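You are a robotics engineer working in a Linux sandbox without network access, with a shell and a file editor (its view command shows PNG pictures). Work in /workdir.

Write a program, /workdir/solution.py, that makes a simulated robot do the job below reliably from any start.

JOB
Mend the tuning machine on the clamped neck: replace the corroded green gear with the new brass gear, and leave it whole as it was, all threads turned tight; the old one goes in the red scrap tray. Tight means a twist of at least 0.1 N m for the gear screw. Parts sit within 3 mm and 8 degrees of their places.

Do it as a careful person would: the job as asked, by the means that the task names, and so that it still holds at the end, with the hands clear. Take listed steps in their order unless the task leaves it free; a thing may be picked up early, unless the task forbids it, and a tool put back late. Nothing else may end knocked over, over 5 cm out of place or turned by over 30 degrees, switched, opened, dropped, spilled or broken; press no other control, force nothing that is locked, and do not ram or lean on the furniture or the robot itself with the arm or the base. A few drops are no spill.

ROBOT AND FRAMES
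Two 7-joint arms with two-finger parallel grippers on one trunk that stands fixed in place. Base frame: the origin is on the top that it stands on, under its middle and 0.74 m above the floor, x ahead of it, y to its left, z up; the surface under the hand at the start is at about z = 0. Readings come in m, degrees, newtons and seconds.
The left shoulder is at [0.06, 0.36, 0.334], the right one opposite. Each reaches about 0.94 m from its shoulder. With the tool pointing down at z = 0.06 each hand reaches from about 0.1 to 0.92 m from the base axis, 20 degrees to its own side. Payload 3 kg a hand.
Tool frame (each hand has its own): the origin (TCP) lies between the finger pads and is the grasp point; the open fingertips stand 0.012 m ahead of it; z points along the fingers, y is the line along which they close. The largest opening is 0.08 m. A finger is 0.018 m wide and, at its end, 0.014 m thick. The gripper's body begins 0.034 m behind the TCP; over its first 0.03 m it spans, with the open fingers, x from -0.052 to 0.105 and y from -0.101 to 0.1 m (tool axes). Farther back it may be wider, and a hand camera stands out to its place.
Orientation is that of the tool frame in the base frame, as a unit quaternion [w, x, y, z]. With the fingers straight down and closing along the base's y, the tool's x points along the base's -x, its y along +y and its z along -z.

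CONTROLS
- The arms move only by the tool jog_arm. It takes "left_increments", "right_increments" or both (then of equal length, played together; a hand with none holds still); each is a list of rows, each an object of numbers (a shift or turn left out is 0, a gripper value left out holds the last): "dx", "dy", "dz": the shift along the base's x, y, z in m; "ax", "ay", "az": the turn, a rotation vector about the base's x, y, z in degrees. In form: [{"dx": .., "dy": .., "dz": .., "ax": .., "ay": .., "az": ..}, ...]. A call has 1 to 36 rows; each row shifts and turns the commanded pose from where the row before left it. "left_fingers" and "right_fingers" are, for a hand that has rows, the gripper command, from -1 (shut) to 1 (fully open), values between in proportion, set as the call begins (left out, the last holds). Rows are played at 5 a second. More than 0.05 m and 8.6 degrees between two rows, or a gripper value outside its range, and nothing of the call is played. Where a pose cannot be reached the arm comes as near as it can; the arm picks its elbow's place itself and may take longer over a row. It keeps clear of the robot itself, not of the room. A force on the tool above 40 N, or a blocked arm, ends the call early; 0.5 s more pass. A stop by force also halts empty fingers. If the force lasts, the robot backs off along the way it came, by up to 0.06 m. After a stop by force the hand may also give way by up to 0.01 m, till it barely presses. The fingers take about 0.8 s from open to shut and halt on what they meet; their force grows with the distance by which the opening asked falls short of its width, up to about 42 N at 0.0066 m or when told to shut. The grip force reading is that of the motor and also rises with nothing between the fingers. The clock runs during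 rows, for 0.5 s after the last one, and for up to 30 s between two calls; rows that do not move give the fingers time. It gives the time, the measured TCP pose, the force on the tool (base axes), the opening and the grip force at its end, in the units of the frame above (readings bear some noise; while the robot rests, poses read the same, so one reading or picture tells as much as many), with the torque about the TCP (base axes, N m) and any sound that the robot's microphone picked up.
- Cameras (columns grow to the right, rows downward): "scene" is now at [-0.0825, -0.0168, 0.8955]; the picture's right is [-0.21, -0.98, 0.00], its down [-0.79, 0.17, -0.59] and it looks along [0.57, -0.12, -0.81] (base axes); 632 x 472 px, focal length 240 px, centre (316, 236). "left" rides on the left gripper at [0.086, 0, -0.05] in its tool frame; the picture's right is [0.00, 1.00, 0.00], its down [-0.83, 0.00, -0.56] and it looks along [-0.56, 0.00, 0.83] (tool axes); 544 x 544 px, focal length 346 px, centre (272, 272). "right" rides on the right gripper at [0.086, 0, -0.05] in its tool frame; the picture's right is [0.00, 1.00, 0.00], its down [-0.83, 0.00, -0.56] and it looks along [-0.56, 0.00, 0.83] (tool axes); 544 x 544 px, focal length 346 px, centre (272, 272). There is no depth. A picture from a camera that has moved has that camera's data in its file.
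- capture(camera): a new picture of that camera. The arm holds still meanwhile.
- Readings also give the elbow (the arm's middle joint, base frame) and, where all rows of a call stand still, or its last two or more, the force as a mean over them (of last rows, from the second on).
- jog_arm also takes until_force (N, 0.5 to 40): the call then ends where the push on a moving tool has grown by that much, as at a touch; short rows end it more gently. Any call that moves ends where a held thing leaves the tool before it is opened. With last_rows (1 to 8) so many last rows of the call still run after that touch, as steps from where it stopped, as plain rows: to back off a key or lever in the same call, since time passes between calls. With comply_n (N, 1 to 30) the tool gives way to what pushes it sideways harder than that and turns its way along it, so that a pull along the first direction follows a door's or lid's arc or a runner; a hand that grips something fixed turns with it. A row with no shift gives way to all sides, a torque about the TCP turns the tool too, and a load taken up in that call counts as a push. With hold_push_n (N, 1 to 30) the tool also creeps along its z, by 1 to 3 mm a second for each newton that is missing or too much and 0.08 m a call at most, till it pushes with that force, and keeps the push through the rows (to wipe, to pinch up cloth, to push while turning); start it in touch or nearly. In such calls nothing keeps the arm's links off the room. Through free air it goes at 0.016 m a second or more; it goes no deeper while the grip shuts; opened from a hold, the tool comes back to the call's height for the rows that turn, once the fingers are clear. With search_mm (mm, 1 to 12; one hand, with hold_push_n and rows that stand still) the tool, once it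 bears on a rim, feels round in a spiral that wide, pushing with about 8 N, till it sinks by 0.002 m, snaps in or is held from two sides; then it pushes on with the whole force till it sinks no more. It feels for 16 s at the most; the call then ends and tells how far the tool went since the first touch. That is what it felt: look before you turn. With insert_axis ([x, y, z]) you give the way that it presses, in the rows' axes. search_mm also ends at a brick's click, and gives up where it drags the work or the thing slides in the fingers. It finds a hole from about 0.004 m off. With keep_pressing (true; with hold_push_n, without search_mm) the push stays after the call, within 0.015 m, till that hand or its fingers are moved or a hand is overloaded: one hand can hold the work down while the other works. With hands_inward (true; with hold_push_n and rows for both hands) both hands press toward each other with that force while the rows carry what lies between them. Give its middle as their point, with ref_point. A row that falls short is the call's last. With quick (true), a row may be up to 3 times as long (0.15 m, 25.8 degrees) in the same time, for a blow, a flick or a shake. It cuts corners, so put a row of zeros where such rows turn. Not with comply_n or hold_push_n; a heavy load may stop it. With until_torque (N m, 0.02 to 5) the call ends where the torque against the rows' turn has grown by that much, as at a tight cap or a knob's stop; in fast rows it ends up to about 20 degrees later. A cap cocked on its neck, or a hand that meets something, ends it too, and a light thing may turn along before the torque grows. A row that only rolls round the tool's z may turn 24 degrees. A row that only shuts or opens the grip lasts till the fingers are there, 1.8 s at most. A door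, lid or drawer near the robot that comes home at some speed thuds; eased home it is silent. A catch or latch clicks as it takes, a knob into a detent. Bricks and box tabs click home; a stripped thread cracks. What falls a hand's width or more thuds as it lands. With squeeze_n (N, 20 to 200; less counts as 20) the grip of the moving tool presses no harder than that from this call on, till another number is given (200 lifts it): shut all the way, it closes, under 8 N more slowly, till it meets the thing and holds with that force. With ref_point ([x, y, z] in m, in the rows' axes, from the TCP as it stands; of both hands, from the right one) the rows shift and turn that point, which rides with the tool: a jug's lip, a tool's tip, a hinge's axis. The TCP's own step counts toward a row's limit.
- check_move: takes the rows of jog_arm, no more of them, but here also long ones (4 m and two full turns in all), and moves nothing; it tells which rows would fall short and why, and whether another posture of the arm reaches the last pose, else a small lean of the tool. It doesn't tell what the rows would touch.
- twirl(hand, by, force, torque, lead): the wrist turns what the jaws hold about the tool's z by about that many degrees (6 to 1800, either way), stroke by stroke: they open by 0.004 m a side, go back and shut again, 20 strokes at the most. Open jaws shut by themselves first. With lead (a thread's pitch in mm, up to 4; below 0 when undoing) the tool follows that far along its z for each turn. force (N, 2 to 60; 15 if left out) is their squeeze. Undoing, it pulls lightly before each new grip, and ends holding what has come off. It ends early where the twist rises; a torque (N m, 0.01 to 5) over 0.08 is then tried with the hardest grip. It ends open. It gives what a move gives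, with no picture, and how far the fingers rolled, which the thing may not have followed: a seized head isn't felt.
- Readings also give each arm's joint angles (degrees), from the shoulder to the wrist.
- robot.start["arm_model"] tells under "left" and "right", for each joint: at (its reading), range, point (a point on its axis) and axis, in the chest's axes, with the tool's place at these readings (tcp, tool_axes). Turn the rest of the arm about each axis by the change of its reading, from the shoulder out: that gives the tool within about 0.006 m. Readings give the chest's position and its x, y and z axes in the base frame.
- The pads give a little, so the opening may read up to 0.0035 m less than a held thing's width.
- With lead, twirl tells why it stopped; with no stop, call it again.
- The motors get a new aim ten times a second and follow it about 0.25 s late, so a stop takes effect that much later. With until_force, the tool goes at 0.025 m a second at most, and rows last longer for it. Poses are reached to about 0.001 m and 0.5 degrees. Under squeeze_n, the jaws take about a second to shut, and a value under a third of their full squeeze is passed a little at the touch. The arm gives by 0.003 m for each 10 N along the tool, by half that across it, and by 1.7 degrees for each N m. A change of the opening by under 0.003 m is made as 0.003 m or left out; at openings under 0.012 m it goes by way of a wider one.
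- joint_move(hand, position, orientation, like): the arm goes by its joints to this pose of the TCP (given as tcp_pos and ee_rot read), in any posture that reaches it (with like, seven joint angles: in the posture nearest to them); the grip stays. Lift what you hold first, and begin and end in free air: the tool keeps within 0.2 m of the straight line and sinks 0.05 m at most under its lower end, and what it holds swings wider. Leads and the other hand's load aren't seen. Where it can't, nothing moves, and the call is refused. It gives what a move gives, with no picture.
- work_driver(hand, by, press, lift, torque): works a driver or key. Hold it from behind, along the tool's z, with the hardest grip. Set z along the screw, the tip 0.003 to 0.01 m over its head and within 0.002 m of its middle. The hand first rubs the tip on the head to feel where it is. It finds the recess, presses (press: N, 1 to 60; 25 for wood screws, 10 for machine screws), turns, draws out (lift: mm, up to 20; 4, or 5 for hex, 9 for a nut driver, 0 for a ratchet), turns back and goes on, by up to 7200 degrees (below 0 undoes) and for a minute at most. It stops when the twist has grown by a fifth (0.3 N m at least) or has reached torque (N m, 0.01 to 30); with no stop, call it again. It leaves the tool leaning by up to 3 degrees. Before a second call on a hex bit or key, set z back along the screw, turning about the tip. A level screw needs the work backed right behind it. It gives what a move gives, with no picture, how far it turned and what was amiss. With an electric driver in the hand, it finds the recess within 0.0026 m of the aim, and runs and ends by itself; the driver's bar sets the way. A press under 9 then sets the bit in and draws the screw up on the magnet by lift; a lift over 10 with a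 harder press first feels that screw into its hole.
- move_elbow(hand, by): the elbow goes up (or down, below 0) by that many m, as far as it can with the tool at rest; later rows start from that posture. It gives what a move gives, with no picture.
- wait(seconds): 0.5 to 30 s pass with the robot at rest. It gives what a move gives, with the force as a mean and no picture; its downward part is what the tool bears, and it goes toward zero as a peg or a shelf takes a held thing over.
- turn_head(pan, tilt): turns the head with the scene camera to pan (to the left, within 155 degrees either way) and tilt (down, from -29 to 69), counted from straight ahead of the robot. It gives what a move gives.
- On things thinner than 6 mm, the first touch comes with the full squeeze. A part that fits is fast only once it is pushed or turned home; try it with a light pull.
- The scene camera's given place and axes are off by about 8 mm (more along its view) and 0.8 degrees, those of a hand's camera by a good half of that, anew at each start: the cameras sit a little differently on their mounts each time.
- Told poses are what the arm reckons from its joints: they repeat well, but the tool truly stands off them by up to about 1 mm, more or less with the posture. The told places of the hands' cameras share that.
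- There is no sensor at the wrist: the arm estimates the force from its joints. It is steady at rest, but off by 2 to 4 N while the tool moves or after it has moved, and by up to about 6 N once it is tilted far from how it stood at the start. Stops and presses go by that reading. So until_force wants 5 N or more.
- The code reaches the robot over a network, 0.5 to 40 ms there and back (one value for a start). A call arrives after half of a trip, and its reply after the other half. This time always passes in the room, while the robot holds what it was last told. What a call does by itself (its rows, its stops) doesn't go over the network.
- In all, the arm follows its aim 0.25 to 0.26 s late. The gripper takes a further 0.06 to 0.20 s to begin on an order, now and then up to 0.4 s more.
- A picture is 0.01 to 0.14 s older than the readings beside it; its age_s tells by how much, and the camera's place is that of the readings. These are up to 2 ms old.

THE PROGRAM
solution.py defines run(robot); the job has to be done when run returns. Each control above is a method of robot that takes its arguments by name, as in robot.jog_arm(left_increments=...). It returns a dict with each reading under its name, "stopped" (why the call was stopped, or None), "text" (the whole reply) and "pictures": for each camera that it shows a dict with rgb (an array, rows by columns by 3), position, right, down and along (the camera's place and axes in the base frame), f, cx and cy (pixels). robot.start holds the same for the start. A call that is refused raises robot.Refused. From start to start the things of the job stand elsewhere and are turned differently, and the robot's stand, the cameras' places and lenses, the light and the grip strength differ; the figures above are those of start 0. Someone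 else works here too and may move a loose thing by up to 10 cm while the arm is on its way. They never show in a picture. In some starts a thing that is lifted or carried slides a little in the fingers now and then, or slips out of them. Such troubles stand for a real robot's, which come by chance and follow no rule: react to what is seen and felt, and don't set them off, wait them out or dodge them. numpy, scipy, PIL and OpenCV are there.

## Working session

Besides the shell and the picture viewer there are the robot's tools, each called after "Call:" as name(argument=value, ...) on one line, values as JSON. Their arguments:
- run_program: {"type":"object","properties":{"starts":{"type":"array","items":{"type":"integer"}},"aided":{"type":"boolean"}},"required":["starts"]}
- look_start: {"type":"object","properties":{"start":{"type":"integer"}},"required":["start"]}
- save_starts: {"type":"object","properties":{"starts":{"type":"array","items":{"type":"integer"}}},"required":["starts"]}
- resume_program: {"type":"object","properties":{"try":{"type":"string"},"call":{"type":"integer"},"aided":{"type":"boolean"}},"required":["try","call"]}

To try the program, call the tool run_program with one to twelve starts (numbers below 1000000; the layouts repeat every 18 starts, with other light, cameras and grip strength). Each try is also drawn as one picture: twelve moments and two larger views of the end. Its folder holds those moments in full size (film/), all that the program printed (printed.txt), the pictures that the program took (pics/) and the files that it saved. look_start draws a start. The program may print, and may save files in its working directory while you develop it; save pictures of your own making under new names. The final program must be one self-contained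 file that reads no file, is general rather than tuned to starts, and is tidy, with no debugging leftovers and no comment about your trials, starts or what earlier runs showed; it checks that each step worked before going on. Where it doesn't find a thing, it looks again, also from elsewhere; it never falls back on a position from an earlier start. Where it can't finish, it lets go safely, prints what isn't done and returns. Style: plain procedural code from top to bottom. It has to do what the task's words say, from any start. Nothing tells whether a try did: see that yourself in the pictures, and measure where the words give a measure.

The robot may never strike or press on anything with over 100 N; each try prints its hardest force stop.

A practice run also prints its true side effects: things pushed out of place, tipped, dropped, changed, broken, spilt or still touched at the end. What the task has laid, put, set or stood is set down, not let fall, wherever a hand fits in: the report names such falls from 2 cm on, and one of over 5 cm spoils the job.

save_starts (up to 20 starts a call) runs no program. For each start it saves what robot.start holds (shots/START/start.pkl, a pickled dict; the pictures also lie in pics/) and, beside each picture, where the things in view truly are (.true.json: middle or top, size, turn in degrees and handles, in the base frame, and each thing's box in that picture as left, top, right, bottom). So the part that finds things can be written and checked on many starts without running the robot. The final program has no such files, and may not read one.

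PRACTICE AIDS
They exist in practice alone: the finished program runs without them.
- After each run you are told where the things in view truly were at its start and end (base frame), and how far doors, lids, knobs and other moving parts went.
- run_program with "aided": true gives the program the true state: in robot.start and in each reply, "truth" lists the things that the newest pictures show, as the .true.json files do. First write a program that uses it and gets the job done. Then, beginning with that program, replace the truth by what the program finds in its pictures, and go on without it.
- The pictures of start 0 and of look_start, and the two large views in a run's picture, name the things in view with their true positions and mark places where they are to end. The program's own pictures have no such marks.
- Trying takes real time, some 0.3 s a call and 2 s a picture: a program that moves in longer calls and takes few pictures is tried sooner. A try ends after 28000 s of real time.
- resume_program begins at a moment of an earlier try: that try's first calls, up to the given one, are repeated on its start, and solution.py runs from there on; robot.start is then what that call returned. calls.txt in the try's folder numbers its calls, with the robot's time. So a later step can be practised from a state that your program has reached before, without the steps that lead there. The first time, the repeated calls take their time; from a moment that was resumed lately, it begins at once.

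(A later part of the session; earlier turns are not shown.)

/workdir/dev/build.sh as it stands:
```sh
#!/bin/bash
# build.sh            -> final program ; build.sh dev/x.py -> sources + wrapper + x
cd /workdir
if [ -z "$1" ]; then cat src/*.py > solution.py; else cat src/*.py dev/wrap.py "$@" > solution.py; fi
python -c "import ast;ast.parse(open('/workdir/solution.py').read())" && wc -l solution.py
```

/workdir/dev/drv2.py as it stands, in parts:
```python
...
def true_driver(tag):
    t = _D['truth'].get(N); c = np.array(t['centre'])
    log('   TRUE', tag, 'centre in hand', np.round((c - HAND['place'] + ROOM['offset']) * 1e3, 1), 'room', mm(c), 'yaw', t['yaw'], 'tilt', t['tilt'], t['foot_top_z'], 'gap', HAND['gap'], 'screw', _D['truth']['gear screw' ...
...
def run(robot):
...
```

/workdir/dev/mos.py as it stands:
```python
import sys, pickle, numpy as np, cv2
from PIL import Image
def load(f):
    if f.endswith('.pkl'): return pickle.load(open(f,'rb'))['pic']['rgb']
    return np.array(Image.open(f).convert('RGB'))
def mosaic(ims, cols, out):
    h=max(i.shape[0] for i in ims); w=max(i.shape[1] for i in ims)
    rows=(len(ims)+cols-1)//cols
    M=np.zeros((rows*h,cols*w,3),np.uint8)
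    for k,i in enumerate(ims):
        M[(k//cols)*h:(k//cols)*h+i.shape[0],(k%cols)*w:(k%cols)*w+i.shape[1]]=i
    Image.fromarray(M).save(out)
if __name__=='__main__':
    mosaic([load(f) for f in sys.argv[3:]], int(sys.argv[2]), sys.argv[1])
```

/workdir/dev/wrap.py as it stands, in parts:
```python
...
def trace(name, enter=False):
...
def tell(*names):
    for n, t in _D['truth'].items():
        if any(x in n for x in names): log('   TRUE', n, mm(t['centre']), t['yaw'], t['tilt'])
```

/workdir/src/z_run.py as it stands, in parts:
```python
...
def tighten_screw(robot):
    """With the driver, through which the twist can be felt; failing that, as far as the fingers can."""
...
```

```bash
cd /workdir && cat src/h_carry.py src/i_screw.py src/j_driver.py src/z_run.py
```

```text
# ---------------------------------------------------------- picking and placing
# A plan is the hand's pose at the part, the place from which it comes in, and the jaws' opening.

def plan_hand(robot, name, bottom, yaws, tilts):
    """A plan for jaws round a part that rests on the place bottom, with the first of the tilts that fits; or None."""
    radius, thick = SIZES[name]
    floor = bottom[2] + 0.001
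    for tilt in tilts:
        rise = thick / 6 + FINGERTIP * np.cos(np.radians(tilt)) + FINGER_HALF_WIDTH * abs(np.sin(np.radians(tilt)))
        options = []
        for yaw in yaws:
            for gap in (2 * radius + 0.009, 2 * radius + 0.004):
                pose = (bottom + rise * UP, yaw, tilt)
                room = clearance(pose, gap, floor)
                if room >= 0:
                    options.append((min(room, 0.008) + 0.1 * gap - 1e-5 * abs(yaw - 70), pose, gap))
        for _, pose, gap in sorted(options, key=lambda option: -option[0])[:6]:
            hover = way_in(pose, gap, floor)
            if hover is not None and in_reach(robot, pose):
                return pose, hover, gap
    return None


def yaws_from(yaw, period):
    return np.arange(YAW_RANGE[0] + (yaw - YAW_RANGE[0]) % period, YAW_RANGE[1], period)


def plan_grasp(robot, name, pose, square=False):
    """A plan to grip a part by its rim; with square, upright and along the sides of a gear's hole."""
    radius, thick = SIZES[name]
    ROOM["obstacles"].pop(name, None)
    bottom = pose[0] - thick / 2 * UP
    bottom[2] = max(bottom[2], 0)
    if square:
        return plan_hand(robot, name, bottom, yaws_from(heading(pose[1]), 90), (0,))
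    if lean(pose[1]) > 10:  # only its level diameter offers upright faces
        level = np.degrees(np.arctan2(pose[1][1, 2], pose[1][0, 2]))
        yaws = np.concatenate([yaws_from(level + aside, 180) for aside in (0, -15, 15)])
        return plan_hand(robot, name, bottom, yaws, TILTS) or plan_hand(robot, name, bottom, yaws_from(0, 10), TILTS)
    return plan_hand(robot, name, bottom, yaws_from(ROOM["heading"], 10), TILTS)


def holding(name):
    return 2 * SIZES[name][0] - 0.006 < HAND["gap"] < 2 * SIZES[name][0] + 0.002


def take_hold(robot, name, part, plan):
    """Come in, make sure that the part still lies there, and shut the jaws on it."""
    (place, yaw, tilt), hover, gap = plan
    grip(robot, gap)
    if not travel(robot, (hover, yaw, tilt)):
        return False
    view = take_view(robot)
    seen, score = fit_part(name, [view], part, (0.003, 0.003, 0), (0, 0, 0 if name == "washer" else 6))
    if score < STILL_THERE:
        return False
    middle = HAND["place"] + seen[0] - tool_place(view)
    goal = middle + place - part[0]
    slide(robot, goal + hover - place - HAND["place"])
    if not ease(robot, goal - HAND["place"]):
        slide(robot, 0.001 * UP)
    if np.linalg.norm(HAND["place"] - goal) < 0.0035:
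        HAND["load"] = (middle - HAND["place"]) @ HAND["axes"] * [1, 0, 1]
        grip(robot, 0)
        if holding(name):
            return True
        grip(robot, gap)
    slide(robot, hover - place)
    return False


def still_holding(name):
    """Whether the part is in the jaws; if it has left them, it is to be sought under the hand."""
    if not holding(name):
        ROOM["places"][name], HAND["part"] = at_height(HAND["place"], 0.03), None
    return holding(name)


def pick_up(robot, name, part, plan):
    if plan is None:
        raise Unfinished(f"the hand cannot get at the {name}")
    if not take_hold(robot, name, part, plan):
        return False
    HAND.update(part=name, square_yaw=HAND["yaw"] + ROOM["heading"] - heading(part[1]))
    slide(robot, plan[1] - plan[0][0], 0.004, until_force=12)
    return still_holding(name)


def let_go(robot, name, gap, way):
    keep_part(name, (HAND["place"] + HAND["axes"] @ HAND["load"], np.eye(3)))
    grip(robot, gap)
    HAND["part"] = None
    slide(robot, way, 0.012)


def set_down(robot, name, choices, yaws):
    """Set the held part down by touch, on the first choice of place and tilt where the hand fits in."""
    plans = filter(None, (plan_hand(robot, name, bottom, yaws, (tilt,)) for bottom, tilt in choices))
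    for (place, yaw, tilt), hover, gap in islice(plans, 4):
        if travel(robot, (hover, yaw, tilt)) and move(robot, (place + 0.008 * UP, yaw, tilt), 0.004, until_force=TOUCH):
            slide(robot, -0.014 * UP, 0.0008, until_force=TOUCH)
        if not still_holding(name):
            return False
        if np.linalg.norm(HAND["place"] - place) < 0.01:
            let_go(robot, name, gap, hover - HAND["place"])
            return True
        slide(robot, hover - HAND["place"] + 0.01 * UP, 0.004)
    raise Unfinished(f"there is no room to set the {name} down")


def centre_over(robot, seen, point):
    """Shift the hand sideways till this point of its frame is over the place that the function seen finds in a view."""
    for _ in range(3):
        view = take_view(robot)
        miss = at_height(seen(view) - tool_place(view) - view["tool"] @ point, 0)
        if np.linalg.norm(miss) < 0.0004:
            break
        slide(robot, miss, 0.003, until_force=10)


def square_up_gear(robot):
    """See how the gear lies in the jaws, and turn the hand so that it is level and square to the post."""
    view = take_view(robot)
    expected = (tool_place(view) + view["tool"] @ HAND["load"], view["tool"] @ np.diag([-1.0, 1, -1]))
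    (place, axes), score = fit_part("new gear", [view], expected, (0.001, 0.001, 0.0005), (1, 3, 12))
    slid, slid_score = fit_part("new gear", [view], expected, (0.006, 0.001, 0.005), (1, 14, 12))
    if slid_score > score + 0.1:
        (place, axes), score = slid, slid_score
    HAND["load"] = (place - tool_place(view)) @ view["tool"]
    slant = np.degrees(np.arcsin(axes[2, 0]))
    yaw = HAND["yaw"] + wrapped(ROOM["heading"] - heading(axes), 90)
    return score > STILL_THERE and move(robot, (HAND["place"], yaw, HAND["tilt"] + slant * (abs(slant) > 3)))


def put_on_post(robot, name, seat):
    """Lower the held part over the post till its underside rests at the height seat; True if it was left there."""
    radius, thick = SIZES[name]
    over = ROOM["origin"] + (seat + FINGERTIP + 0.02) * UP
    if travel(robot, (over, ROOM["heading"] + 90, 0)) and holding(name) and (name == "washer" or square_up_gear(robot)):
        centre_over(robot, post_seen, HAND["load"])
        resting = seat + thick / 2 - (HAND["axes"] @ HAND["load"])[2]
        ease(robot, (resting - 0.004 - HAND["place"][2]) * UP, 0.017)
        if name != "washer" and holding(name) and HAND["place"][2] > resting + 0.003:
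            jog(robot, [row()] * 3, hold_push_n=9, search_mm=2)
        if holding(name) and HAND["place"][2] < resting + (0.007 if name == "washer" else 0.004):
            let_go(robot, name, 2 * radius + 0.004, 0.03 * UP)
            return True
        slide(robot, (over[2] - HAND["place"][2]) * UP, 0.004)
    if still_holding(name):
        lay_aside(robot, name)
    return False


def lay_aside(robot, name):
    """Set the held part down on the open table; a gear with its hole square to the post."""
    yaws = yaws_from(0, 15) if name == "washer" else yaws_from(HAND["square_yaw"], 90)
    return set_down(robot, name, product(free_spots(ROOM["table view"]), [HAND["tilt"]]), yaws)


def lay_in_tray(robot, name):
    """Deep in the tray and level if possible; where the keys cramp the hand, tilted or from just above the floor."""
    spots = level_grid(ROOM["tray"][0] + TRAY_FLOOR * UP, 0.036, 0.006).reshape(-1, 3)
    spots = sorted(spots[depth_in_tray(spots) > GEAR_RADIUS + 0.006], key=lambda spot: -depth_in_tray(spot))
    choices = [(spot + height * UP, HAND["tilt"] + tilt)
               for tilt, height, spot in product((0, -12, 15, 25, 35), (0, 0.005, 0.01), spots)]
    return set_down(robot, name, choices, yaws_from(ROOM["heading"], 15))


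# -------------------------------------------------------------- turning the screw

def come_over_screw(robot, gap):
    grip(robot, gap)
    if not travel(robot, (ROOM["origin"] + (HEAD_TOP + FINGERTIP + 0.022) * UP, np.mean(YAW_RANGE), 0)):
        raise Unfinished("the way to the screw is blocked")
    slide(robot, -0.012 * UP)
    centre_over(robot, post_seen, NONE)


def feel_head(robot):
    """The height of the screw's head, by a touch with the shut jaws."""
    come_over_screw(robot, 0)
    if slide(robot, -0.014 * UP, 0.0006, until_force=5):
        raise Unfinished("there is no screw on the post")
    note(robot.wait(seconds=0.5))
    height = HAND["place"][2] - FINGERTIP
    slide(robot, 0.01 * UP)
    return height


def roll(robot, yaw, pace=23):
    """Turn the hand about its own axis to this yaw, by at most pace degrees a row."""
    count = 1 + int(abs(yaw - HAND["yaw"]) / pace)
    return jog(robot, [row(turn=(HAND["yaw"] - yaw) / count * HAND["axes"][:, 2])] * count)


def jaws_round_head(robot):
    come_over_screw(robot, SCREW_OPENING)
    if not ease(robot, (WASHER_TOP + 0.001 + FINGERTIP - HAND["place"][2]) * UP):
        slide(robot, 0.001 * UP)
    centre_over(robot, post_seen, NONE)


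def stroke(robot, tighten, pace):
    """Turn the screw by its head through the wrist's whole range; False if the jaws do not find the head."""
    start, end = YAW_RANGE[::-1] if tighten else YAW_RANGE
    follow = (-0.0005 if tighten else 0.0005) * UP
    roll(robot, start)
    grip(robot, 0)
    held = 2 * HEAD_RADIUS - 0.004 < HAND["gap"] < 2 * HEAD_RADIUS + 0.001
    turned_through = held and slide(robot, follow) and roll(robot, end, pace)
    grip(robot, SCREW_OPENING)
    return turned_through and slide(robot, -follow)


def turn_screw(robot, strokes, tighten, pace=23):
    """True if all the strokes were made."""
    jaws_round_head(robot)
    made = all(stroke(robot, tighten, pace) for _ in range(strokes))
    roll(robot, np.mean(YAW_RANGE))
    slide(robot, 0.025 * UP)
    return made



# -------------------------------------------------------- working with the driver

def find_driver(robot):
    """The pose of the driver where it stands in its block; None if it is not seen standing."""
    grip(robot, WIDE_OPEN)
    for x, y in DRIVER_VIEWS:
        view = look(robot, machine_to_room([x, y, 0]), SURVEY_HEIGHT)
        for pixels in blobs(colour(view, "green"), 3, 400)[:4]:
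            flat = on_level(view, pixels, DRIVER_GRIP)[:, :2].astype(np.float32)
            if not 24 < min(cv2.minAreaRect(flat * 1000)[1]) < 36:
                continue
            pose = at_height(on_level(view, outline_middle(pixels), 0.12), HOLE_BOTTOM + DRIVER_GRIP), np.eye(3)
            views = [look(robot, pose[0] + [0, side, 0], 0.18) for side in (0.03, -0.03)]
            pose, _ = fit_shape(HANDLE, views, pose, (0.01, 0.01, 0), (0, 0, 30), blur=0.002)
            pose, score = fit_shape(HANDLE, views, pose, (0.002, 0.002, 0), (0, 0, 15))
            if score > LEAST_SCORE["driver"]:
                return pose
    return None


def plan_driver(robot, driver):
    """A pose in which the hand can take the driver by two flats and draw it out; or None.

    The hand is always tilted: upright, this near to the shoulder, it would make the elbow swing out to the wall.
    """
    tall, yaw = ROOM["obstacles"]["tall"], wrapped(heading(driver[1]) + 30, 60)
    ROOM["obstacles"]["tall"] = tall[flat_distance(tall[:, :3], driver[0]) > 0.04]
    ways = [[(at_height(driver[0], z), yaw, tilt) for z in np.linspace(driver[0][2], DRIVER_CARRY, 4)]
            for tilt in (10, 20, 30, 40)]
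    ways = [way for way in ways if all(clearance(pose, DRIVER_OPENING) > 0.008 for pose in way)]
    ROOM["obstacles"]["tall"] = tall
    return next((way[0] for way in ways if all(in_reach(robot, pose) for pose in way)), None)


def hole_seen(view):
    """The hole in the driver's block as this view shows it; where it was, if it does not show."""
    (place, _), score = fit_shape(HOLE, [view], (ROOM["hole"], np.eye(3)), (0.008, 0.008, 0), NONE)
    return place if score > STILL_THERE else ROOM["hole"]


def lift_to_carry(robot):
    """True if the hand got to the height at which the driver's tip clears the block and the headstock."""
    slide(robot, (DRIVER_CARRY - HAND["place"][2]) * UP, 0.004, until_force=12)
    return HAND["place"][2] > DRIVER_CARRY - 0.005


def carry_driver(robot, pose):
    return lift_to_carry(robot) and travel(robot, pose) and holding("driver")


def leave_driver(robot):
    grip(robot, DRIVER_OPENING)
    HAND["part"] = None
    lift_to_carry(robot)


def see_tip(view):
    """Keep where the driver's tip is in the hand's frame, from a view that shows it against the plain block."""
    hanging = tool_place(view) - 0.009 * UP, turned("z", HAND["yaw"])
    pose, _ = fit_shape(BLADE, [view], hanging, (0, 0, 0.013), (1.5, 4, 0), blur=0.001)
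    (place, axes), score = fit_shape(BLADE, [view], pose, (0.0005, 0.0003, 0.003), (0.6, 0.8, 0))
    if score > LEAST_SCORE["driver"]:
        HAND["load"] = (place - DRIVER_GRIP * axes[:, 2] - tool_place(view)) @ view["tool"]


def take_driver(robot, pose):
    """True if the driver hangs in the jaws, over the hole from which it was drawn."""
    ROOM["over hole"] = at_height(pose[0], DRIVER_CARRY), *pose[1:]
    grip(robot, DRIVER_OPENING)
    if travel(robot, ROOM["over hole"]) and move(robot, pose, 0.005, until_force=TOUCH):
        grip(robot, 0)
    if not (holding("driver") and lift_to_carry(robot) and holding("driver")):
        leave_driver(robot)
        return False
    HAND.update(part="driver", load=-DRIVER_GRIP * UP @ HAND["axes"])
    ROOM["hole"] = at_height(pose[0], BLOCK_TOP)
    see_tip(take_view(robot))
    return True


def tip_height():
    return (HAND["place"] + HAND["axes"] @ HAND["load"])[2]


def lower_tip(robot, seen, mouth, nudge=NONE):
    """Bring the tip over the opening that the function seen finds at the height mouth; True if it sinks in untouched."""
    slide(robot, (mouth + 0.024 - tip_height()) * UP, 0.005, until_force=TOUCH)
    centre_over(robot, lambda view: seen(view) + nudge, HAND["load"])
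    return ease(robot, (mouth - 0.009 - tip_height()) * UP, 0.013)


def drive_screw(robot):
    """Turn the screw about the driver's tip till the twist is felt or the wrist's range ends; the twist reached."""
    twists = [0] * TWIST_READINGS
    if carry_driver(robot, (ROOM["origin"] + DRIVER_CARRY * UP, YAW_RANGE[1] - 30, HAND["tilt"])):
        lower_tip(robot, post_seen, HEAD_TOP)
        slide(robot, -0.003 * UP, 0.001)  # the arm's give now presses the tip into the recess
        while (np.mean(twists) < TWIST and HAND["yaw"] > YAW_RANGE[0] + 15 and holding("driver")
               and jog(robot, [row(turn=-2 * UP)], ref_point=(HAND["axes"] @ HAND["load"]).tolist())):
            twists = twists[1:] + [HAND["twist"]]
        jog(robot, [row(turn=UP)] * 5 + [row(0.002 * UP, 0.5 * UP)] * 5)  # under twist, the tip is jammed in the recess
    return np.mean(twists)


def put_back_driver(robot):
    """Stand the driver in its hole again, unless it has slipped out of the jaws."""
    for nudge in [(0, 0)] * 2 + list(circle(0.0015, 6)):
        if carry_driver(robot, ROOM["over hole"]):
            see_tip(take_view(robot))
            if lower_tip(robot, hole_seen, BLOCK_TOP, at_height(nudge, 0)):
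                ease(robot, (HOLE_BOTTOM - 0.004 - tip_height()) * UP, 0.008)
        if not holding("driver") or tip_height() < (HOLE_BOTTOM + BLOCK_TOP) / 2:
            leave_driver(robot)
            return
    raise Unfinished("the driver does not go back into its block")

# ---------------------------------------------------------------- the job's steps

def on_post(name, pose, views, seat):
    post = np.mean([post_seen(view) for view in views], 0)
    return (flat_distance(pose[0], post) < 0.0015 and lean(pose[1]) < 6
            and abs(pose[0][2] - SIZES[name][1] / 2 - seat) < 0.002)


def look_things_over(robot):
    """Nothing is taken apart before the tray and the new gear have been seen."""
    keep_part("old gear", (ROOM["origin"] + (GEAR_TOP - GEAR_THICK / 2) * UP, np.eye(3)))
    keep_part("washer", (ROOM["origin"] + (WASHER_TOP - WASHER_THICK / 2) * UP, np.eye(3)))
    ROOM["table view"] = find_tray(robot)
    locate(robot, "new gear")


def undo_screw(robot):
    """A touch on the head, whose height is known, first corrects the hand's height."""
    ROOM["droop"] = np.clip(feel_head(robot) - HEAD_TOP, -0.003, 0.003)
    ROOM["offset"] = ROOM["offset"] - ROOM["droop"] * UP
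    strokes = THREAD_STROKES
    for _ in range(ATTEMPTS):
        made = turn_screw(robot, strokes, False)
        left = 1 - (feel_head(robot) - HEAD_TOP) / THREAD_LENGTH
        if made and left < 0.25:
            return
        strokes = 1 + max(1, round(left * THREAD_STROKES))
    raise Unfinished("the screw does not come up")


def take_off_screw(robot):
    """The washer is lifted with the loose screw hanging in it, and the two are stood on the table."""
    for _ in range(ATTEMPTS):
        pose, views = locate(robot, "washer")
        if pose[0][2] < 0.03:
            return
        plan = plan_grasp(robot, "washer", pose)
        if not pick_up(robot, "washer", pose, plan):
            continue
        if HAND["stopped"]:  # the thread still holds the screw
            move(robot, plan[0], 0.002, until_force=TOUCH)
            let_go(robot, "washer", plan[2], 0.03 * UP)
            turn_screw(robot, 2, False)
        else:
            lay_aside(robot, "washer")
    raise Unfinished("the screw and its washer do not come off")


def scrap_old_gear(robot):
    placed = False
    for _ in range(ATTEMPTS):
        find_tray(robot)
        pose, _ = locate(robot, "old gear")
        if placed and depth_in_tray(pose[0]) > 0.01 and pose[0][2] < TRAY_FLOOR + GEAR_THICK:
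            return
        placed = pick_up(robot, "old gear", pose, plan_grasp(robot, "old gear", pose)) and lay_in_tray(robot, "old gear")
    raise Unfinished("the old gear does not get into the tray")


def fit_new_gear(robot):
    for _ in range(ATTEMPTS):
        pose, views = locate(robot, "new gear")
        if on_post("new gear", pose, views, PLATE_TOP):
            return
        plan = plan_grasp(robot, "new gear", pose, square=True) if lean(pose[1]) < 10 else None
        if not pick_up(robot, "new gear", pose, plan or plan_grasp(robot, "new gear", pose)):
            continue
        if plan:
            put_on_post(robot, "new gear", PLATE_TOP)
        else:
            lay_aside(robot, "new gear")
    raise Unfinished("the new gear does not go on its post")


def put_back_screw(robot):
    for _ in range(ATTEMPTS):
        pose, views = locate(robot, "washer")
        if on_post("washer", pose, views, GEAR_TOP):
            return
        plan = plan_grasp(robot, "washer", pose)
        if not pick_up(robot, "washer", pose, plan):
            continue
        if plan[0][2] == 0:
            put_on_post(robot, "washer", GEAR_TOP)
        else:
            lay_aside(robot, "washer")
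    raise Unfinished("the screw and its washer do not go back")


def run_screw_home(robot):
    strokes = THREAD_STROKES
    for _ in range(ATTEMPTS):
        turn_screw(robot, strokes, True)
        left = (feel_head(robot) - HEAD_TOP) / THREAD_LENGTH
        if left < 0.2:
            return
        strokes = 1 + max(1, round(left * THREAD_STROKES))
    raise Unfinished("the screw does not go home")


def tighten_screw(robot):
    """With the driver, through which the twist can be felt; failing that, as far as the fingers can."""
    tight = False
    for _ in range(ATTEMPTS):
        driver = find_driver(robot)
        if tight and driver:
            return
        pose = driver and plan_driver(robot, driver)
        if not pose:
            break
        if take_driver(robot, pose):
            tight = drive_screw(robot) >= TWIST
            put_back_driver(robot)
    if tight:
        raise Unfinished("the screw is tight, but the driver does not stand in its block")
    turn_screw(robot, SLOW_STROKES, True, pace=5)
    raise Unfinished("the driver cannot be used, and the twist that the fingers gave the screw is too small to be felt")


def withdraw(robot):
    """Put down whatever is still held, and lift the open hand clear."""
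    with suppress(Unfinished):
        if HAND["part"] == "driver":
            put_back_driver(robot)
        elif HAND["part"] and holding(HAND["part"]):
            lay_aside(robot, HAND["part"])
    if HAND["part"] and holding(HAND["part"]):  # no free place: it is left on whatever lies under it
        slide(robot, -HAND["place"][2] * UP, 0.002, until_force=TOUCH)
    grip(robot, HAND["gap"] + 0.006)
    rise(robot)


def run(robot):
    ROOM.update(mount=np.zeros(7), white=np.ones(3), offset=NONE, droop=0.0, obstacles={}, places={})
    HAND["part"] = None
    note(robot.start)
    steps = [("find the machine", survey), ("find the tray and the new gear", look_things_over),
             ("undo the screw", undo_screw), ("take off the screw and washer", take_off_screw),
             ("put the old gear in the tray", scrap_old_gear), ("fit the new gear", fit_new_gear),
             ("put back the washer and screw", put_back_screw), ("run the screw home", run_screw_home),
             ("tighten the screw and put the driver back", tighten_screw)]
    for number, (_, step) in enumerate(steps):
        try:
            step(robot)
        except (Unfinished, robot.Refused) as trouble:
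            print(f"Stopped, since {trouble}. Not done: " + ", ".join(words for words, _ in steps[number:]) + ".")
            break
    else:
        print("The new gear is on, its screw is tight and the old gear lies in the tray.")
    withdraw(robot)
```

```bash
cd /workdir && cat dev/wrap.py dev/full.py dev/L dev/D dev/sub.py dev/off.py
```

```text
# ---- development wrapper
import pickle, builtins, time, traceback
np.set_printoptions(precision=4, suppress=True, linewidth=200)
_LOG = open('log.txt', 'w'); _D = {'n': 0, 'depth': 0, 'truth': {}, 'clock': 0, 'calls': 0}
def log(*a):
    builtins.print('%4d %6.1f' % (_D['calls'], _D['clock']), '  ' * _D['depth'], *a, file=_LOG); _LOG.flush()
def mm(p):
    p = np.asarray(p, float)
    return '(' + ' '.join('%.1f' % x for x in (p - ROOM.get('origin', 0)) * 1e3) + ')'
def fmt(x):
    if isinstance(x, np.ndarray):
        if x.shape == (3,): return mm(x)
        if x.shape == (3, 3): return 'h%.1f l%.1f' % (heading(x), lean(x))
        return 'arr%s' % (x.shape,)
    if isinstance(x, (tuple, list)): return '[' + ', '.join(fmt(y) for y in x[:6]) + ']'
    if isinstance(x, dict): return 'v%s' % x.get('n', '?')
    if isinstance(x, (float, np.floating)): return '%.4g' % x
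    if isinstance(x, (str, bool, int, type(None), np.bool_, np.integer)): return str(x)
    return ''
class Spy:
    def __init__(self, robot): self._r = robot; self.start = robot.start; self.Refused = robot.Refused
    def __getattr__(self, name):
        f = getattr(self._r, name)
        def call(**k):
            r = f(**k); _D['calls'] += 1
            _D['clock'] = r.get('clock', _D['clock']); _D['last'] = r
            for t in r.get('truth') or []: _D['truth'][t['name']] = t
            if k.get('right_fingers') == -1 and 0.007 < r['right_finger_gap'] < 0.012 and 'grip' not in _D: _D['grip'] = 1; log('GRIP', r['right_grasp_force'])
            if 'right_elbow' in r:
                _D['elbow'] = r['right_elbow']
                if r['right_elbow'][1] < _D.get('emin', -0.39) - 0.015: _D['emin'] = r['right_elbow'][1]; log('ELBOW', r['right_elbow'], r['right_joint angles'], fmt(hand_pose()))
            if r.get('stopped'): log('STOP', r['stopped'][:150], mm(np.array(r['right_tcp_pos']) + ROOM['offset']), r['right_force'], r['right_finger_gap'])
            if name == 'capture':
                _D['n'] += 1
                pickle.dump(dict(pic=r['pictures'][k['camera']], pose=(HAND['place'] - ROOM['offset'], HAND['axes']), gap=HAND['gap'], truth=r.get('truth')), open('v%03d.pkl' % _D['n'], 'wb'))
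            return r
        return call
def trace(name, enter=False):
    f = globals().get(name)
    if f is None: return
    def g(*a, **k):
        args = ' '.join(fmt(x) for x in a)
        if enter: log('>', name, args)
        _D['depth'] += 1
        try: r = f(*a, **k)
        finally: _D['depth'] -= 1
        log('<' if enter else '=', name, '' if enter else args, '->', fmt(r))
        return r
    globals()[name] = g
_make_view = make_view
def make_view(p):
    v = _make_view(p); v['n'] = _D['n']; return v
def save_room(name='room'): pickle.dump(ROOM, open(name + '.pkl', 'wb'))
def tell(*names):
    for n, t in _D['truth'].items():
        if any(x in n for x in names): log('   TRUE', n, mm(t['centre']), t['yaw'], t['tilt'])
for _n in ('survey look_things_over undo_screw take_off_screw scrap_old_gear fit_new_gear put_back_screw tighten_screw locate pick_up set_down put_on_post square_up_gear turn_screw find_tray').split(): trace(_n, True)
for _n in ('calibrate stands_on_post part_in_views plan_grasp take_hold on_post post_seen feel_head fit_part screw_in_washer resting_pose').split(): trace(_n)
def after(name, *names):
    f = globals()[name]
    def g(*a, **k):
        r = f(*a, **k); tell(*names); save_room(); return r
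    globals()[name] = g
def _locate(robot, name, f=locate):
    r = f(robot, name)
    if name == 'washer': screw_in_washer(r[1], r[0])
    tell(*{'washer': ('washer', 'gear screw'), 'old gear': ('corroded',), 'new gear': ('brass',)}[name]); save_room(); return r
locate = _locate
after('turn_screw', 'gear screw'); after('square_up_gear', 'brass')
def _move(robot, pose, *a, f=move, **k):
    r = f(robot, pose, *a, **k)
    if not r and not HAND['stopped']: log('SHORT', fmt(pose), fmt(hand_pose()))
    return r
move = _move
def run(robot, f=run):
    f(Spy(robot)); log('END')
#!/bin/bash
# L run [extra grep -v pattern]
grep -v -E "fit_part|resting_pose|on_post |post_seen|part_in_views|take_hold|> locate|find_tray|> pick_up${2:+|$2}" /workdir/runs/$1/log.txt | sed 's/(right hand): //; s/the force on the tool changed by as much as was asked.*as far along as/TOUCH/; s/stopped in //; s/; the commanded pose is now the measured one//; s/   */  /g' | cut -c1-170
#!/bin/bash
for r in "$@"; do echo "== $r"; sed 's/(right hand): //; s/the force on the tool changed by as much as was asked[^(]*/TOUCH /; s/stopped in //; s/   */  /g; s/centre in hand/h/; s/ gap 0.0[0-9]*//' /workdir/runs/$r/log.txt | cut -c6-200 | awk '/> find_driver/{p=1} p||/ELBOW|GRIP/' | grep -v -E "> [a-z_]*(driver|screw)|TRUE found|< find_driver.*\[|take_driver  -> True|put_back_driver  -> None"; done
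def sub(f,a,b):
    f='/workdir/'+f; s=open(f).read(); assert s.count(a)==1,(f,a,s.count(a)); open(f,'w').write(s.replace(a,b))
def between(f,a,b,new):
    f='/workdir/'+f; s=open(f).read(); i=s.index(a); j=s.index(b,i) if b else len(s); open(f,'w').write(s[:i]+new+s[j:])
import sys,glob,pickle,json,time,os
sys.path.insert(0,'/workdir/dev')
from mos import load, mosaic
import numpy as np
np.set_printoptions(precision=4, suppress=True, linewidth=170)
for _f in sorted(glob.glob('/workdir/src/*.py')): exec(compile(open(_f).read(),_f,'exec'))
def reset(): ROOM.clear(); ROOM.update(mount=np.zeros(7),white=np.ones(3,np.float32),offset=np.zeros(3),obstacles={},places={},droop=0.0009)
reset()
def V(f):
    d=pickle.load(open(f,'rb')); HAND.update(gap=d.get('gap') or 0.08,place=np.array(d['pose'][0])+ROOM['offset']); v=make_view(d['pic']); v['truth']=d.get('truth'); return v
def R(run,name='room'):
    reset(); ROOM.update(pickle.load(open(f'/workdir/runs/{run}/{name}.pkl','rb')))
def W(run,k): return V(f'/workdir/runs/{run}/v{k:03d}.pkl')
def T(v,name):
    for t in v['truth'] or []:
        if name in t['name']: return t
STARTS=(0,3,6,8,9,11,12,13,15,16,2,10)
def overlay(v,items,centre,half=50,zoom=4,gain=1.3):
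    q=np.round(project(v,centre)).astype(int); pad=np.pad(np.clip(v['rgb']*gain,0,255).astype(np.uint8),((300,300),(300,300),(0,0)))
    q=np.clip(q,-200,700)
    im=cv2.resize(pad[300+q[1]-half:300+q[1]+half,300+q[0]-half:300+q[0]+half],None,fx=zoom,fy=zoom,interpolation=cv2.INTER_CUBIC)
    for (shape,pose),col in zip(items,[(255,0,0),(0,255,255),(255,0,255),(0,0,255)]):
        P=pose[0]+shape[:,:3]@pose[1].T; s=camera(v)[0]-P; a=(s*(shape[:,6:9]@pose[1].T)).sum(1)>0; b=(s*(shape[:,9:12]@pose[1].T)).sum(1)>0
        for p in project(v,P[np.where(shape[:,12]>0,a!=b,a|b)]): cv2.circle(im,tuple(np.round((p-q+half+0.5)*zoom-0.5).astype(int).tolist()),1,col,-1)
    return im
```

```bash
cd /workdir && cat dev/drv2.py && ls runs | tail -30 && cat runs/037*24*/printed.txt 2>/dev/null | head
```

```text
for _n in 'find_driver plan_driver take_driver drive_screw put_back_driver'.split(): trace(_n, True)
N = 'green cross screwdriver'
def true_driver(tag):
    t = _D['truth'].get(N); c = np.array(t['centre'])
    log('   TRUE', tag, 'centre in hand', np.round((c - HAND['place'] + ROOM['offset']) * 1e3, 1), 'room', mm(c), 'yaw', t['yaw'], 'tilt', t['tilt'], t['foot_top_z'], 'gap', HAND['gap'], 'screw', _D['truth']['gear screw']['yaw'])
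def lower_tip(robot, *a, f=lower_tip):
    true_driver('load ' + str(np.round(HAND['axes'] @ HAND['load'] * 1e3, 1))); return f(robot, *a)
def fit_shape(shape, *a, f=fit_shape, **k):
    r = f(shape, *a, **k)
    if (shape is HOLE and r[1] < 0.8) or (shape is BLADE and not k and r[1] < 0.6) or (shape is HANDLE and not k and r[1] < 0.55): log('fit', fmt(r))
    return r
def jog(robot, rows, f=jog, **k):
    r = f(robot, rows, **k)
    if 'ref_point' in k: _D.setdefault('tw', []).append((HAND['yaw'], HAND['twist'], _D['last']['right_force'][2], HAND['place'][2]))
    elif _D.get('tw'):
        a = np.array(_D.pop('tw')); n = len(a) // 6 * 6; b = a[len(a) - n:].reshape(-1, 6, 4).mean(1)
        log('to yaw %d' % a[-1, 0], 'tw ', np.round(b[:, 1] * 100).astype(int), 'sd %.3f' % (np.diff(a[:, 1]).std() / 1.41), 'Fz', np.round(b[[0, -1], 2]).astype(int), 'z', np.round(b[[0, -1], 3] * 1e3, 1))
    return r
def driver_round(robot):
    _D['emin'] = -0.39; tighten_screw(robot); true_driver('end')
def run(robot):
    robot = Spy(robot)
    ROOM.update(mount=np.zeros(7), white=np.ones(3), offset=NONE, droop=0.0, obstacles={}, places={}); HAND['part'] = None
    note(robot.start); survey(robot)
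    ROOM["droop"] = np.clip(feel_head(robot) - HEAD_TOP, -0.003, 0.003); ROOM["offset"] = ROOM["offset"] - ROOM["droop"] * UP
    turn_screw(robot, 1, False); turn_screw(robot, 2, True); save_room()
    try: driver_round(robot)
    except Unfinished as e: log('UNFINISHED', e)
    rise(robot)
030_start0
030_start14
030_start6
030_start9
031_start26
031_start6
032_start26
032_start6
033_start0
033_start17
033_start6
033_start9
034_start0
035_start0
035_start1
035_start17
035_start18
035_start2
035_start24
035_start6
035_start9
036_start9
037_start11
037_start17
037_start24
037_start29
037_start3
037_start42
037_start7
037_start9
```

```bash
cd /workdir && python - <<'E'
s=open('dev/full.py').read(); d=open('dev/drv2.py').read()
d=d[:d.index('def driver_round')]
i=s.index('def run(robot, f=run)')
extra="trace('run_screw_home', True)\ndef tighten_screw(robot, f=tighten_screw):\n    try: f(robot)\n    finally:\n        true_driver('end'); tell('brass', 'washer', 'gear screw')\n"
open('dev/full.py','w').write(s[:i]+d+extra+s[i:])
E
dev/build.sh dev/full.py
```

```text
1490 solution.py
```

Call:
run_program(starts=[43,44,45,46,47,48,49,50,51,52,53,54], aided=true)

```text
start 43: the program ran to its end; ended at 620 s after 502 calls; force stops 0; side effects: none; picture: runs/038_start43/film.png
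truly, at the start (base frame, m): new brass gear middle [0.428, 0.011, 0.004], turned 40.0 degrees; tray top [0.55, -0.005, 0.004], turned 96.0 degrees; leaflet middle [0.388, -0.391, 0.133], turned -179.0 degrees; green cross screwdriver middle [0.294, -0.146, 0.082], turned -180.0 degrees; red scrap tray middle [0.55, -0.005, 0.011], turned 96.0 degrees
truly, at the end (base frame, m): new brass gear middle [0.629, -0.055, 0.066], turned 88.0 degrees; corroded green gear middle [0.539, 0.006, 0.008], turned 82.0 degrees; tray top [0.55, -0.005, 0.004], turned 96.0 degrees; green cross screwdriver middle [0.293, -0.145, 0.082], turned 175.0 degrees; leaflet middle [0.388, -0.391, 0.133], turned -179.0 degrees; red scrap tray middle [0.55, -0.005, 0.011], turned 96.0 degrees
The new gear is on, its screw is tight and the old gear lies in the tray.

start 44: the program ran to its end; ended at 688 s after 538 calls; force stops 0; side effects: none; picture: runs/038_start44/film.png
truly, at the start (base frame, m): new brass gear middle [0.54, -0.189, 0.004], turned -133.0 degrees; thick gear washer middle [0.629, -0.105, 0.072], turned 180.0 degrees; gear screw middle [0.629, -0.105, 0.071], turned 180.0 degrees; corroded green gear middle [0.629, -0.105, 0.066], turned 180.0 degrees; tray top [0.501, 0.005, 0.004], turned 54.0 degrees; leaflet middle [0.411, -0.388, 0.133], turned -171.0 degrees; red scrap tray middle [0.501, 0.005, 0.011], turned 54.0 degrees; green cross screwdriver middle [0.294, -0.196, 0.082], turned 180.0 degrees
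truly, at the end (base frame, m): corroded green gear middle [0.502, 0.005, 0.008], turned 76.0 degrees; tray top [0.501, 0.005, 0.004], turned 54.0 degrees; green cross screwdriver middle [0.293, -0.195, 0.082], turned 179.0 degrees; leaflet middle [0.411, -0.388, 0.133], turned -171.0 degrees; red scrap tray middle [0.501, 0.005, 0.011], turned 54.0 degrees
The new gear is on, its screw is tight and the old gear lies in the tray.

start 45: the program ran to its end; ended at 656 s after 545 calls; force stops 0; side effects: none; picture: runs/038_start45/film.png
truly, at the start (base frame, m): new brass gear middle [0.538, 0.01, 0.004], turned 160.0 degrees; thick gear washer middle [0.629, -0.055, 0.072], turned 180.0 degrees; gear screw middle [0.629, -0.055, 0.071], turned -180.0 degrees; corroded green gear middle [0.629, -0.055, 0.066], turned 180.0 degrees; tray top [0.442, -0.009, 0.004], turned -57.0 degrees; leaflet middle [0.389, -0.344, 0.133], turned -178.0 degrees; green cross screwdriver middle [0.294, -0.146, 0.082], turned -180.0 degrees; red scrap tray middle [0.442, -0.009, 0.011], turned -57.0 degrees
truly, at the end (base frame, m): new brass gear middle [0.629, -0.055, 0.066], turned -91.0 degrees; thick gear washer middle [0.63, -0.054, 0.072], turned -174.0 degrees; gear screw middle [0.629, -0.055, 0.071], turned 92.0 degrees; corroded green gear middle [0.442, -0.009, 0.008], turned 150.0 degrees; tray top [0.442, -0.009, 0.004], turned -57.0 degrees; green cross screwdriver middle [0.294, -0.147, 0.082], turned 178.0 degrees; leaflet middle [0.389, -0.344, 0.133], turned -178.0 degrees; red scrap tray middle [0.442, -0.009, 0.011], turned -57.0 degrees
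The new gear is on, its screw is tight and the old gear lies in the tray.

start 46: the program ran to its end; ended at 630 s after 498 calls; force stops 0; side effects: none; picture: runs/038_start46/film.png
truly, at the start (base frame, m): new brass gear middle [0.45, -0.111, 0.004], turned -108.0 degrees; thick gear washer middle [0.629, -0.105, 0.072], turned 180.0 degrees; gear screw middle [0.629, -0.105, 0.071], turned -180.0 degrees; corroded green gear middle [0.629, -0.105, 0.066], turned 180.0 degrees; tray top [0.559, -0.082, 0.004], turned 2.0 degrees; leaflet middle [0.4, -0.375, 0.133], turned -178.0 degrees; green cross screwdriver middle [0.294, -0.196, 0.082], turned -180.0 degrees; red scrap tray middle [0.559, -0.082, 0.011], turned 2.0 degrees
truly, at the end (base frame, m): new brass gear middle [0.629, -0.105, 0.066], turned -6.0 degrees; thick gear washer middle [0.629, -0.104, 0.072], turned 40.0 degrees; gear screw middle [0.629, -0.105, 0.071], turned -86.0 degrees; corroded green gear middle [0.537, -0.083, 0.008], turned 97.0 degrees; tray top [0.559, -0.082, 0.004], turned 2.0 degrees; green cross screwdriver middle [0.295, -0.194, 0.082], turned 174.0 degrees; leaflet middle [0.4, -0.375, 0.133], turned -178.0 degrees; red scrap tray middle [0.559, -0.082, 0.011], turned 2.0 degrees
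The new gear is on, its screw is tight and the old gear lies in the tray.

start 47: the program ran to its end; ended at 619 s after 515 calls; force stops 0; side effects: none; picture: runs/038_start47/film.png
truly, at the start (base frame, m): new brass gear middle [0.512, -0.115, 0.004], turned 18.0 degrees; thick gear washer middle [0.629, -0.055, 0.072], turned 180.0 degrees; gear screw middle [0.629, -0.055, 0.071], turned -180.0 degrees; corroded green gear middle [0.629, -0.055, 0.066], turned 180.0 degrees; tray top [0.419, 0.024, 0.004], turned 69.0 degrees; leaflet middle [0.399, -0.345, 0.133], turned -178.0 degrees; green cross screwdriver middle [0.294, -0.146, 0.082], turned -180.0 degrees; red scrap tray middle [0.419, 0.024, 0.011], turned 69.0 degrees
truly, at the end (base frame, m): corroded green gear middle [0.42, 0.024, 0.008], turned 104.0 degrees; tray top [0.419, 0.024, 0.004], turned 69.0 degrees; green cross screwdriver middle [0.293, -0.145, 0.082], turned 179.0 degrees; leaflet middle [0.399, -0.345, 0.133], turned -178.0 degrees; red scrap tray middle [0.419, 0.024, 0.011], turned 69.0 degrees
The new gear is on, its screw is tight and the old gear lies in the tray.

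start 48: the program ran to its end; ended at 637 s after 534 calls; force stops 0; side effects: none; picture: runs/038_start48/film.png
truly, at the start (base frame, m): new brass gear middle [0.504, -0.039, 0.004], turned -168.0 degrees; thick gear washer middle [0.629, -0.105, 0.072], turned 180.0 degrees; gear screw middle [0.629, -0.105, 0.071], turned -180.0 degrees; corroded green gear middle [0.629, -0.105, 0.066], turned 180.0 degrees; tray top [0.362, -0.08, 0.004], turned 180.0 degrees; leaflet middle [0.408, -0.37, 0.133], turned -168.0 degrees; green cross screwdriver middle [0.294, -0.196, 0.082], turned -180.0 degrees
truly, at the end (base frame, m): new brass gear middle [0.629, -0.105, 0.066], turned -91.0 degrees; thick gear washer middle [0.629, -0.106, 0.072], turned 170.0 degrees; gear screw middle [0.629, -0.105, 0.071], turned 64.0 degrees; corroded green gear middle [0.364, -0.081, 0.008], turned -180.0 degrees; tray top [0.362, -0.08, 0.004], turned -180.0 degrees; green cross screwdriver middle [0.292, -0.195, 0.082], turned 178.0 degrees; leaflet middle [0.408, -0.37, 0.133], turned -168.0 degrees; red scrap tray middle [0.362, -0.08, 0.011], turned -180.0 degrees
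The new gear is on, its screw is tight and the old gear lies in the tray.

start 49: the program ran to its end; ended at 667 s after 548 calls; force stops 0; side effects: none; picture: runs/038_start49/film.png
truly, at the start (base frame, m): new brass gear middle [0.525, -0.06, 0.004], turned -15.0 degrees; thick gear washer middle [0.629, -0.105, 0.072], turned 180.0 degrees; gear screw middle [0.629, -0.105, 0.071], turned -180.0 degrees; corroded green gear middle [0.629, -0.105, 0.066], turned 180.0 degrees; tray top [0.49, -0.176, 0.004], turned -92.0 degrees; leaflet middle [0.404, -0.384, 0.133], turned -178.0 degrees; green cross screwdriver middle [0.294, -0.196, 0.082], turned -180.0 degrees; red scrap tray middle [0.49, -0.176, 0.011], turned -92.0 degrees
truly, at the end (base frame, m): new brass gear middle [0.629, -0.105, 0.066], turned 87.0 degrees; thick gear washer middle [0.63, -0.105, 0.072], turned 83.0 degrees; gear screw middle [0.629, -0.105, 0.071], turned -4.0 degrees; corroded green gear middle [0.489, -0.177, 0.008], turned 120.0 degrees; tray top [0.49, -0.176, 0.004], turned -92.0 degrees; green cross screwdriver middle [0.293, -0.196, 0.082], turned 175.0 degrees; leaflet middle [0.404, -0.384, 0.133], turned -178.0 degrees; red scrap tray middle [0.49, -0.176, 0.011], turned -92.0 degrees
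The new gear is on, its screw is tight and the old gear lies in the tray.

start 50: the program ran to its end; ended at 610 s after 508 calls; force stops 0; side effects: none; picture: runs/038_start50/film.png
truly, at the start (base frame, m): new brass gear middle [0.473, -0.031, 0.004], turned -173.0 degrees; thick gear washer middle [0.629, -0.105, 0.072], turned 180.0 degrees; gear screw middle [0.629, -0.105, 0.071], turned 180.0 degrees; corroded green gear middle [0.629, -0.105, 0.066], turned 180.0 degrees; tray top [0.362, -0.08, 0.004], turned 180.0 degrees; leaflet middle [0.399, -0.354, 0.133], turned 179.0 degrees; green cross screwdriver middle [0.294, -0.196, 0.082], turned 180.0 degrees; red scrap tray middle [0.362, -0.08, 0.011], turned 180.0 degrees
truly, at the end (base frame, m): new brass gear middle [0.629, -0.105, 0.066], turned -95.0 degrees; thick gear washer middle [0.629, -0.106, 0.072], turned -169.0 degrees; gear screw middle [0.629, -0.105, 0.071], turned 88.0 degrees; corroded green gear middle [0.362, -0.08, 0.008], turned -180.0 degrees; tray top [0.362, -0.08, 0.004], turned 180.0 degrees; green cross screwdriver middle [0.292, -0.195, 0.082], turned 172.0 degrees; leaflet middle [0.399, -0.354, 0.133], turned 179.0 degrees; red scrap tray middle [0.362, -0.08, 0.011], turned 180.0 degrees
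The new gear is on, its screw is tight and the old gear lies in the tray.

start 51: the program ran to its end; ended at 660 s after 549 calls; force stops 0; side effects: none; picture: runs/038_start51/film.png
truly, at the start (base frame, m): new brass gear middle [0.509, -0.03, 0.004], turned -175.0 degrees; thick gear washer middle [0.629, -0.105, 0.072], turned 180.0 degrees; gear screw middle [0.629, -0.105, 0.071], turned -180.0 degrees; corroded green gear middle [0.629, -0.105, 0.066], turned 180.0 degrees; tray top [0.362, -0.08, 0.004], turned 180.0 degrees; leaflet middle [0.406, -0.404, 0.133], turned 172.0 degrees; green cross screwdriver middle [0.294, -0.196, 0.082], turned -180.0 degrees
truly, at the end (base frame, m): corroded green gear middle [0.363, -0.078, 0.008], turned -165.0 degrees; tray top [0.362, -0.08, 0.004], turned 180.0 degrees; green cross screwdriver middle [0.293, -0.194, 0.082], turned 179.0 degrees; leaflet middle [0.406, -0.404, 0.133], turned 172.0 degrees; red scrap tray middle [0.362, -0.08, 0.011], turned 180.0 degrees
The new gear is on, its screw is tight and the old gear lies in the tray.

start 52: the program ran to its end; ended at 628 s after 509 calls; force stops 0; side effects: none; picture: runs/038_start52/film.png
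truly, at the start (base frame, m): new brass gear middle [0.486, -0.031, 0.004], turned 24.0 degrees; thick gear washer middle [0.629, -0.105, 0.072], turned 180.0 degrees; gear screw middle [0.629, -0.105, 0.071], turned -180.0 degrees; corroded green gear middle [0.629, -0.105, 0.066], turned 180.0 degrees; tray top [0.362, -0.08, 0.004], turned 180.0 degrees; leaflet middle [0.405, -0.367, 0.133], turned 173.0 degrees; green cross screwdriver middle [0.294, -0.196, 0.082], turned -180.0 degrees; red scrap tray middle [0.362, -0.08, 0.011], turned 180.0 degrees
truly, at the end (base frame, m): new brass gear middle [0.629, -0.105, 0.066], turned -2.0 degrees; thick gear washer middle [0.628, -0.105, 0.072], turned -169.0 degrees; gear screw middle [0.629, -0.105, 0.071], turned 84.0 degrees; corroded green gear middle [0.362, -0.08, 0.008], turned -180.0 degrees; tray top [0.362, -0.08, 0.004], turned -180.0 degrees; green cross screwdriver middle [0.293, -0.194, 0.082], turned 178.0 degrees; leaflet middle [0.405, -0.367, 0.133], turned 173.0 degrees; red scrap tray middle [0.362, -0.08, 0.011], turned -180.0 degrees
The new gear is on, its screw is tight and the old gear lies in the tray.

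start 53: the program ran to its end; ended at 613 s after 499 calls; force stops 1, the hardest at 40 N; side effects: none; picture: runs/038_start53/film.png
truly, at the start (base frame, m): new brass gear middle [0.422, -0.13, 0.004], turned 55.0 degrees; thick gear washer middle [0.629, -0.105, 0.072], turned 180.0 degrees; gear screw middle [0.629, -0.105, 0.071], turned -180.0 degrees; corroded green gear middle [0.629, -0.105, 0.066], turned 180.0 degrees; tray top [0.523, -0.031, 0.004], turned -70.0 degrees; leaflet middle [0.405, -0.405, 0.133], turned 173.0 degrees; green cross screwdriver middle [0.294, -0.196, 0.082], turned -180.0 degrees; red scrap tray middle [0.523, -0.031, 0.011], turned -70.0 degrees
truly, at the end (base frame, m): corroded green gear middle [0.505, -0.025, 0.008], turned 90.0 degrees; tray top [0.523, -0.031, 0.004], turned -70.0 degrees; green cross screwdriver middle [0.294, -0.196, 0.082], turned 178.0 degrees; leaflet middle [0.405, -0.405, 0.133], turned 173.0 degrees; red scrap tray middle [0.523, -0.031, 0.011], turned -70.0 degrees
The new gear is on, its screw is tight and the old gear lies in the tray.

start 54: the program ran to its end; ended at 639 s after 517 calls; force stops 0; side effects: none; picture: runs/038_start54/film.png
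truly, at the start (base frame, m): new brass gear middle [0.551, -0.192, 0.004], turned -3.0 degrees; thick gear washer middle [0.629, -0.205, 0.072], turned 180.0 degrees; gear screw middle [0.629, -0.205, 0.071], turned 180.0 degrees; corroded green gear middle [0.629, -0.205, 0.066], turned 180.0 degrees; tray top [0.401, -0.208, 0.004], turned -172.0 degrees; leaflet middle [0.408, -0.5, 0.133], turned -173.0 degrees; green cross screwdriver middle [0.294, -0.296, 0.082], turned 180.0 degrees; red scrap tray middle [0.401, -0.208, 0.011], turned -172.0 degrees
truly, at the end (base frame, m): new brass gear middle [0.629, -0.205, 0.066], turned 89.0 degrees; thick gear washer middle [0.629, -0.206, 0.072], turned -170.0 degrees; gear screw middle [0.629, -0.205, 0.071], turned 132.0 degrees; corroded green gear middle [0.4, -0.209, 0.008], turned 165.0 degrees; tray top [0.401, -0.208, 0.004], turned -172.0 degrees; green cross screwdriver middle [0.293, -0.295, 0.082], turned 174.0 degrees; leaflet middle [0.408, -0.5, 0.133], turned -173.0 degrees; red scrap tray middle [0.401, -0.208, 0.011], turned -172.0 degrees
The new gear is on, its screw is tight and the old gear lies in the tray.
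```

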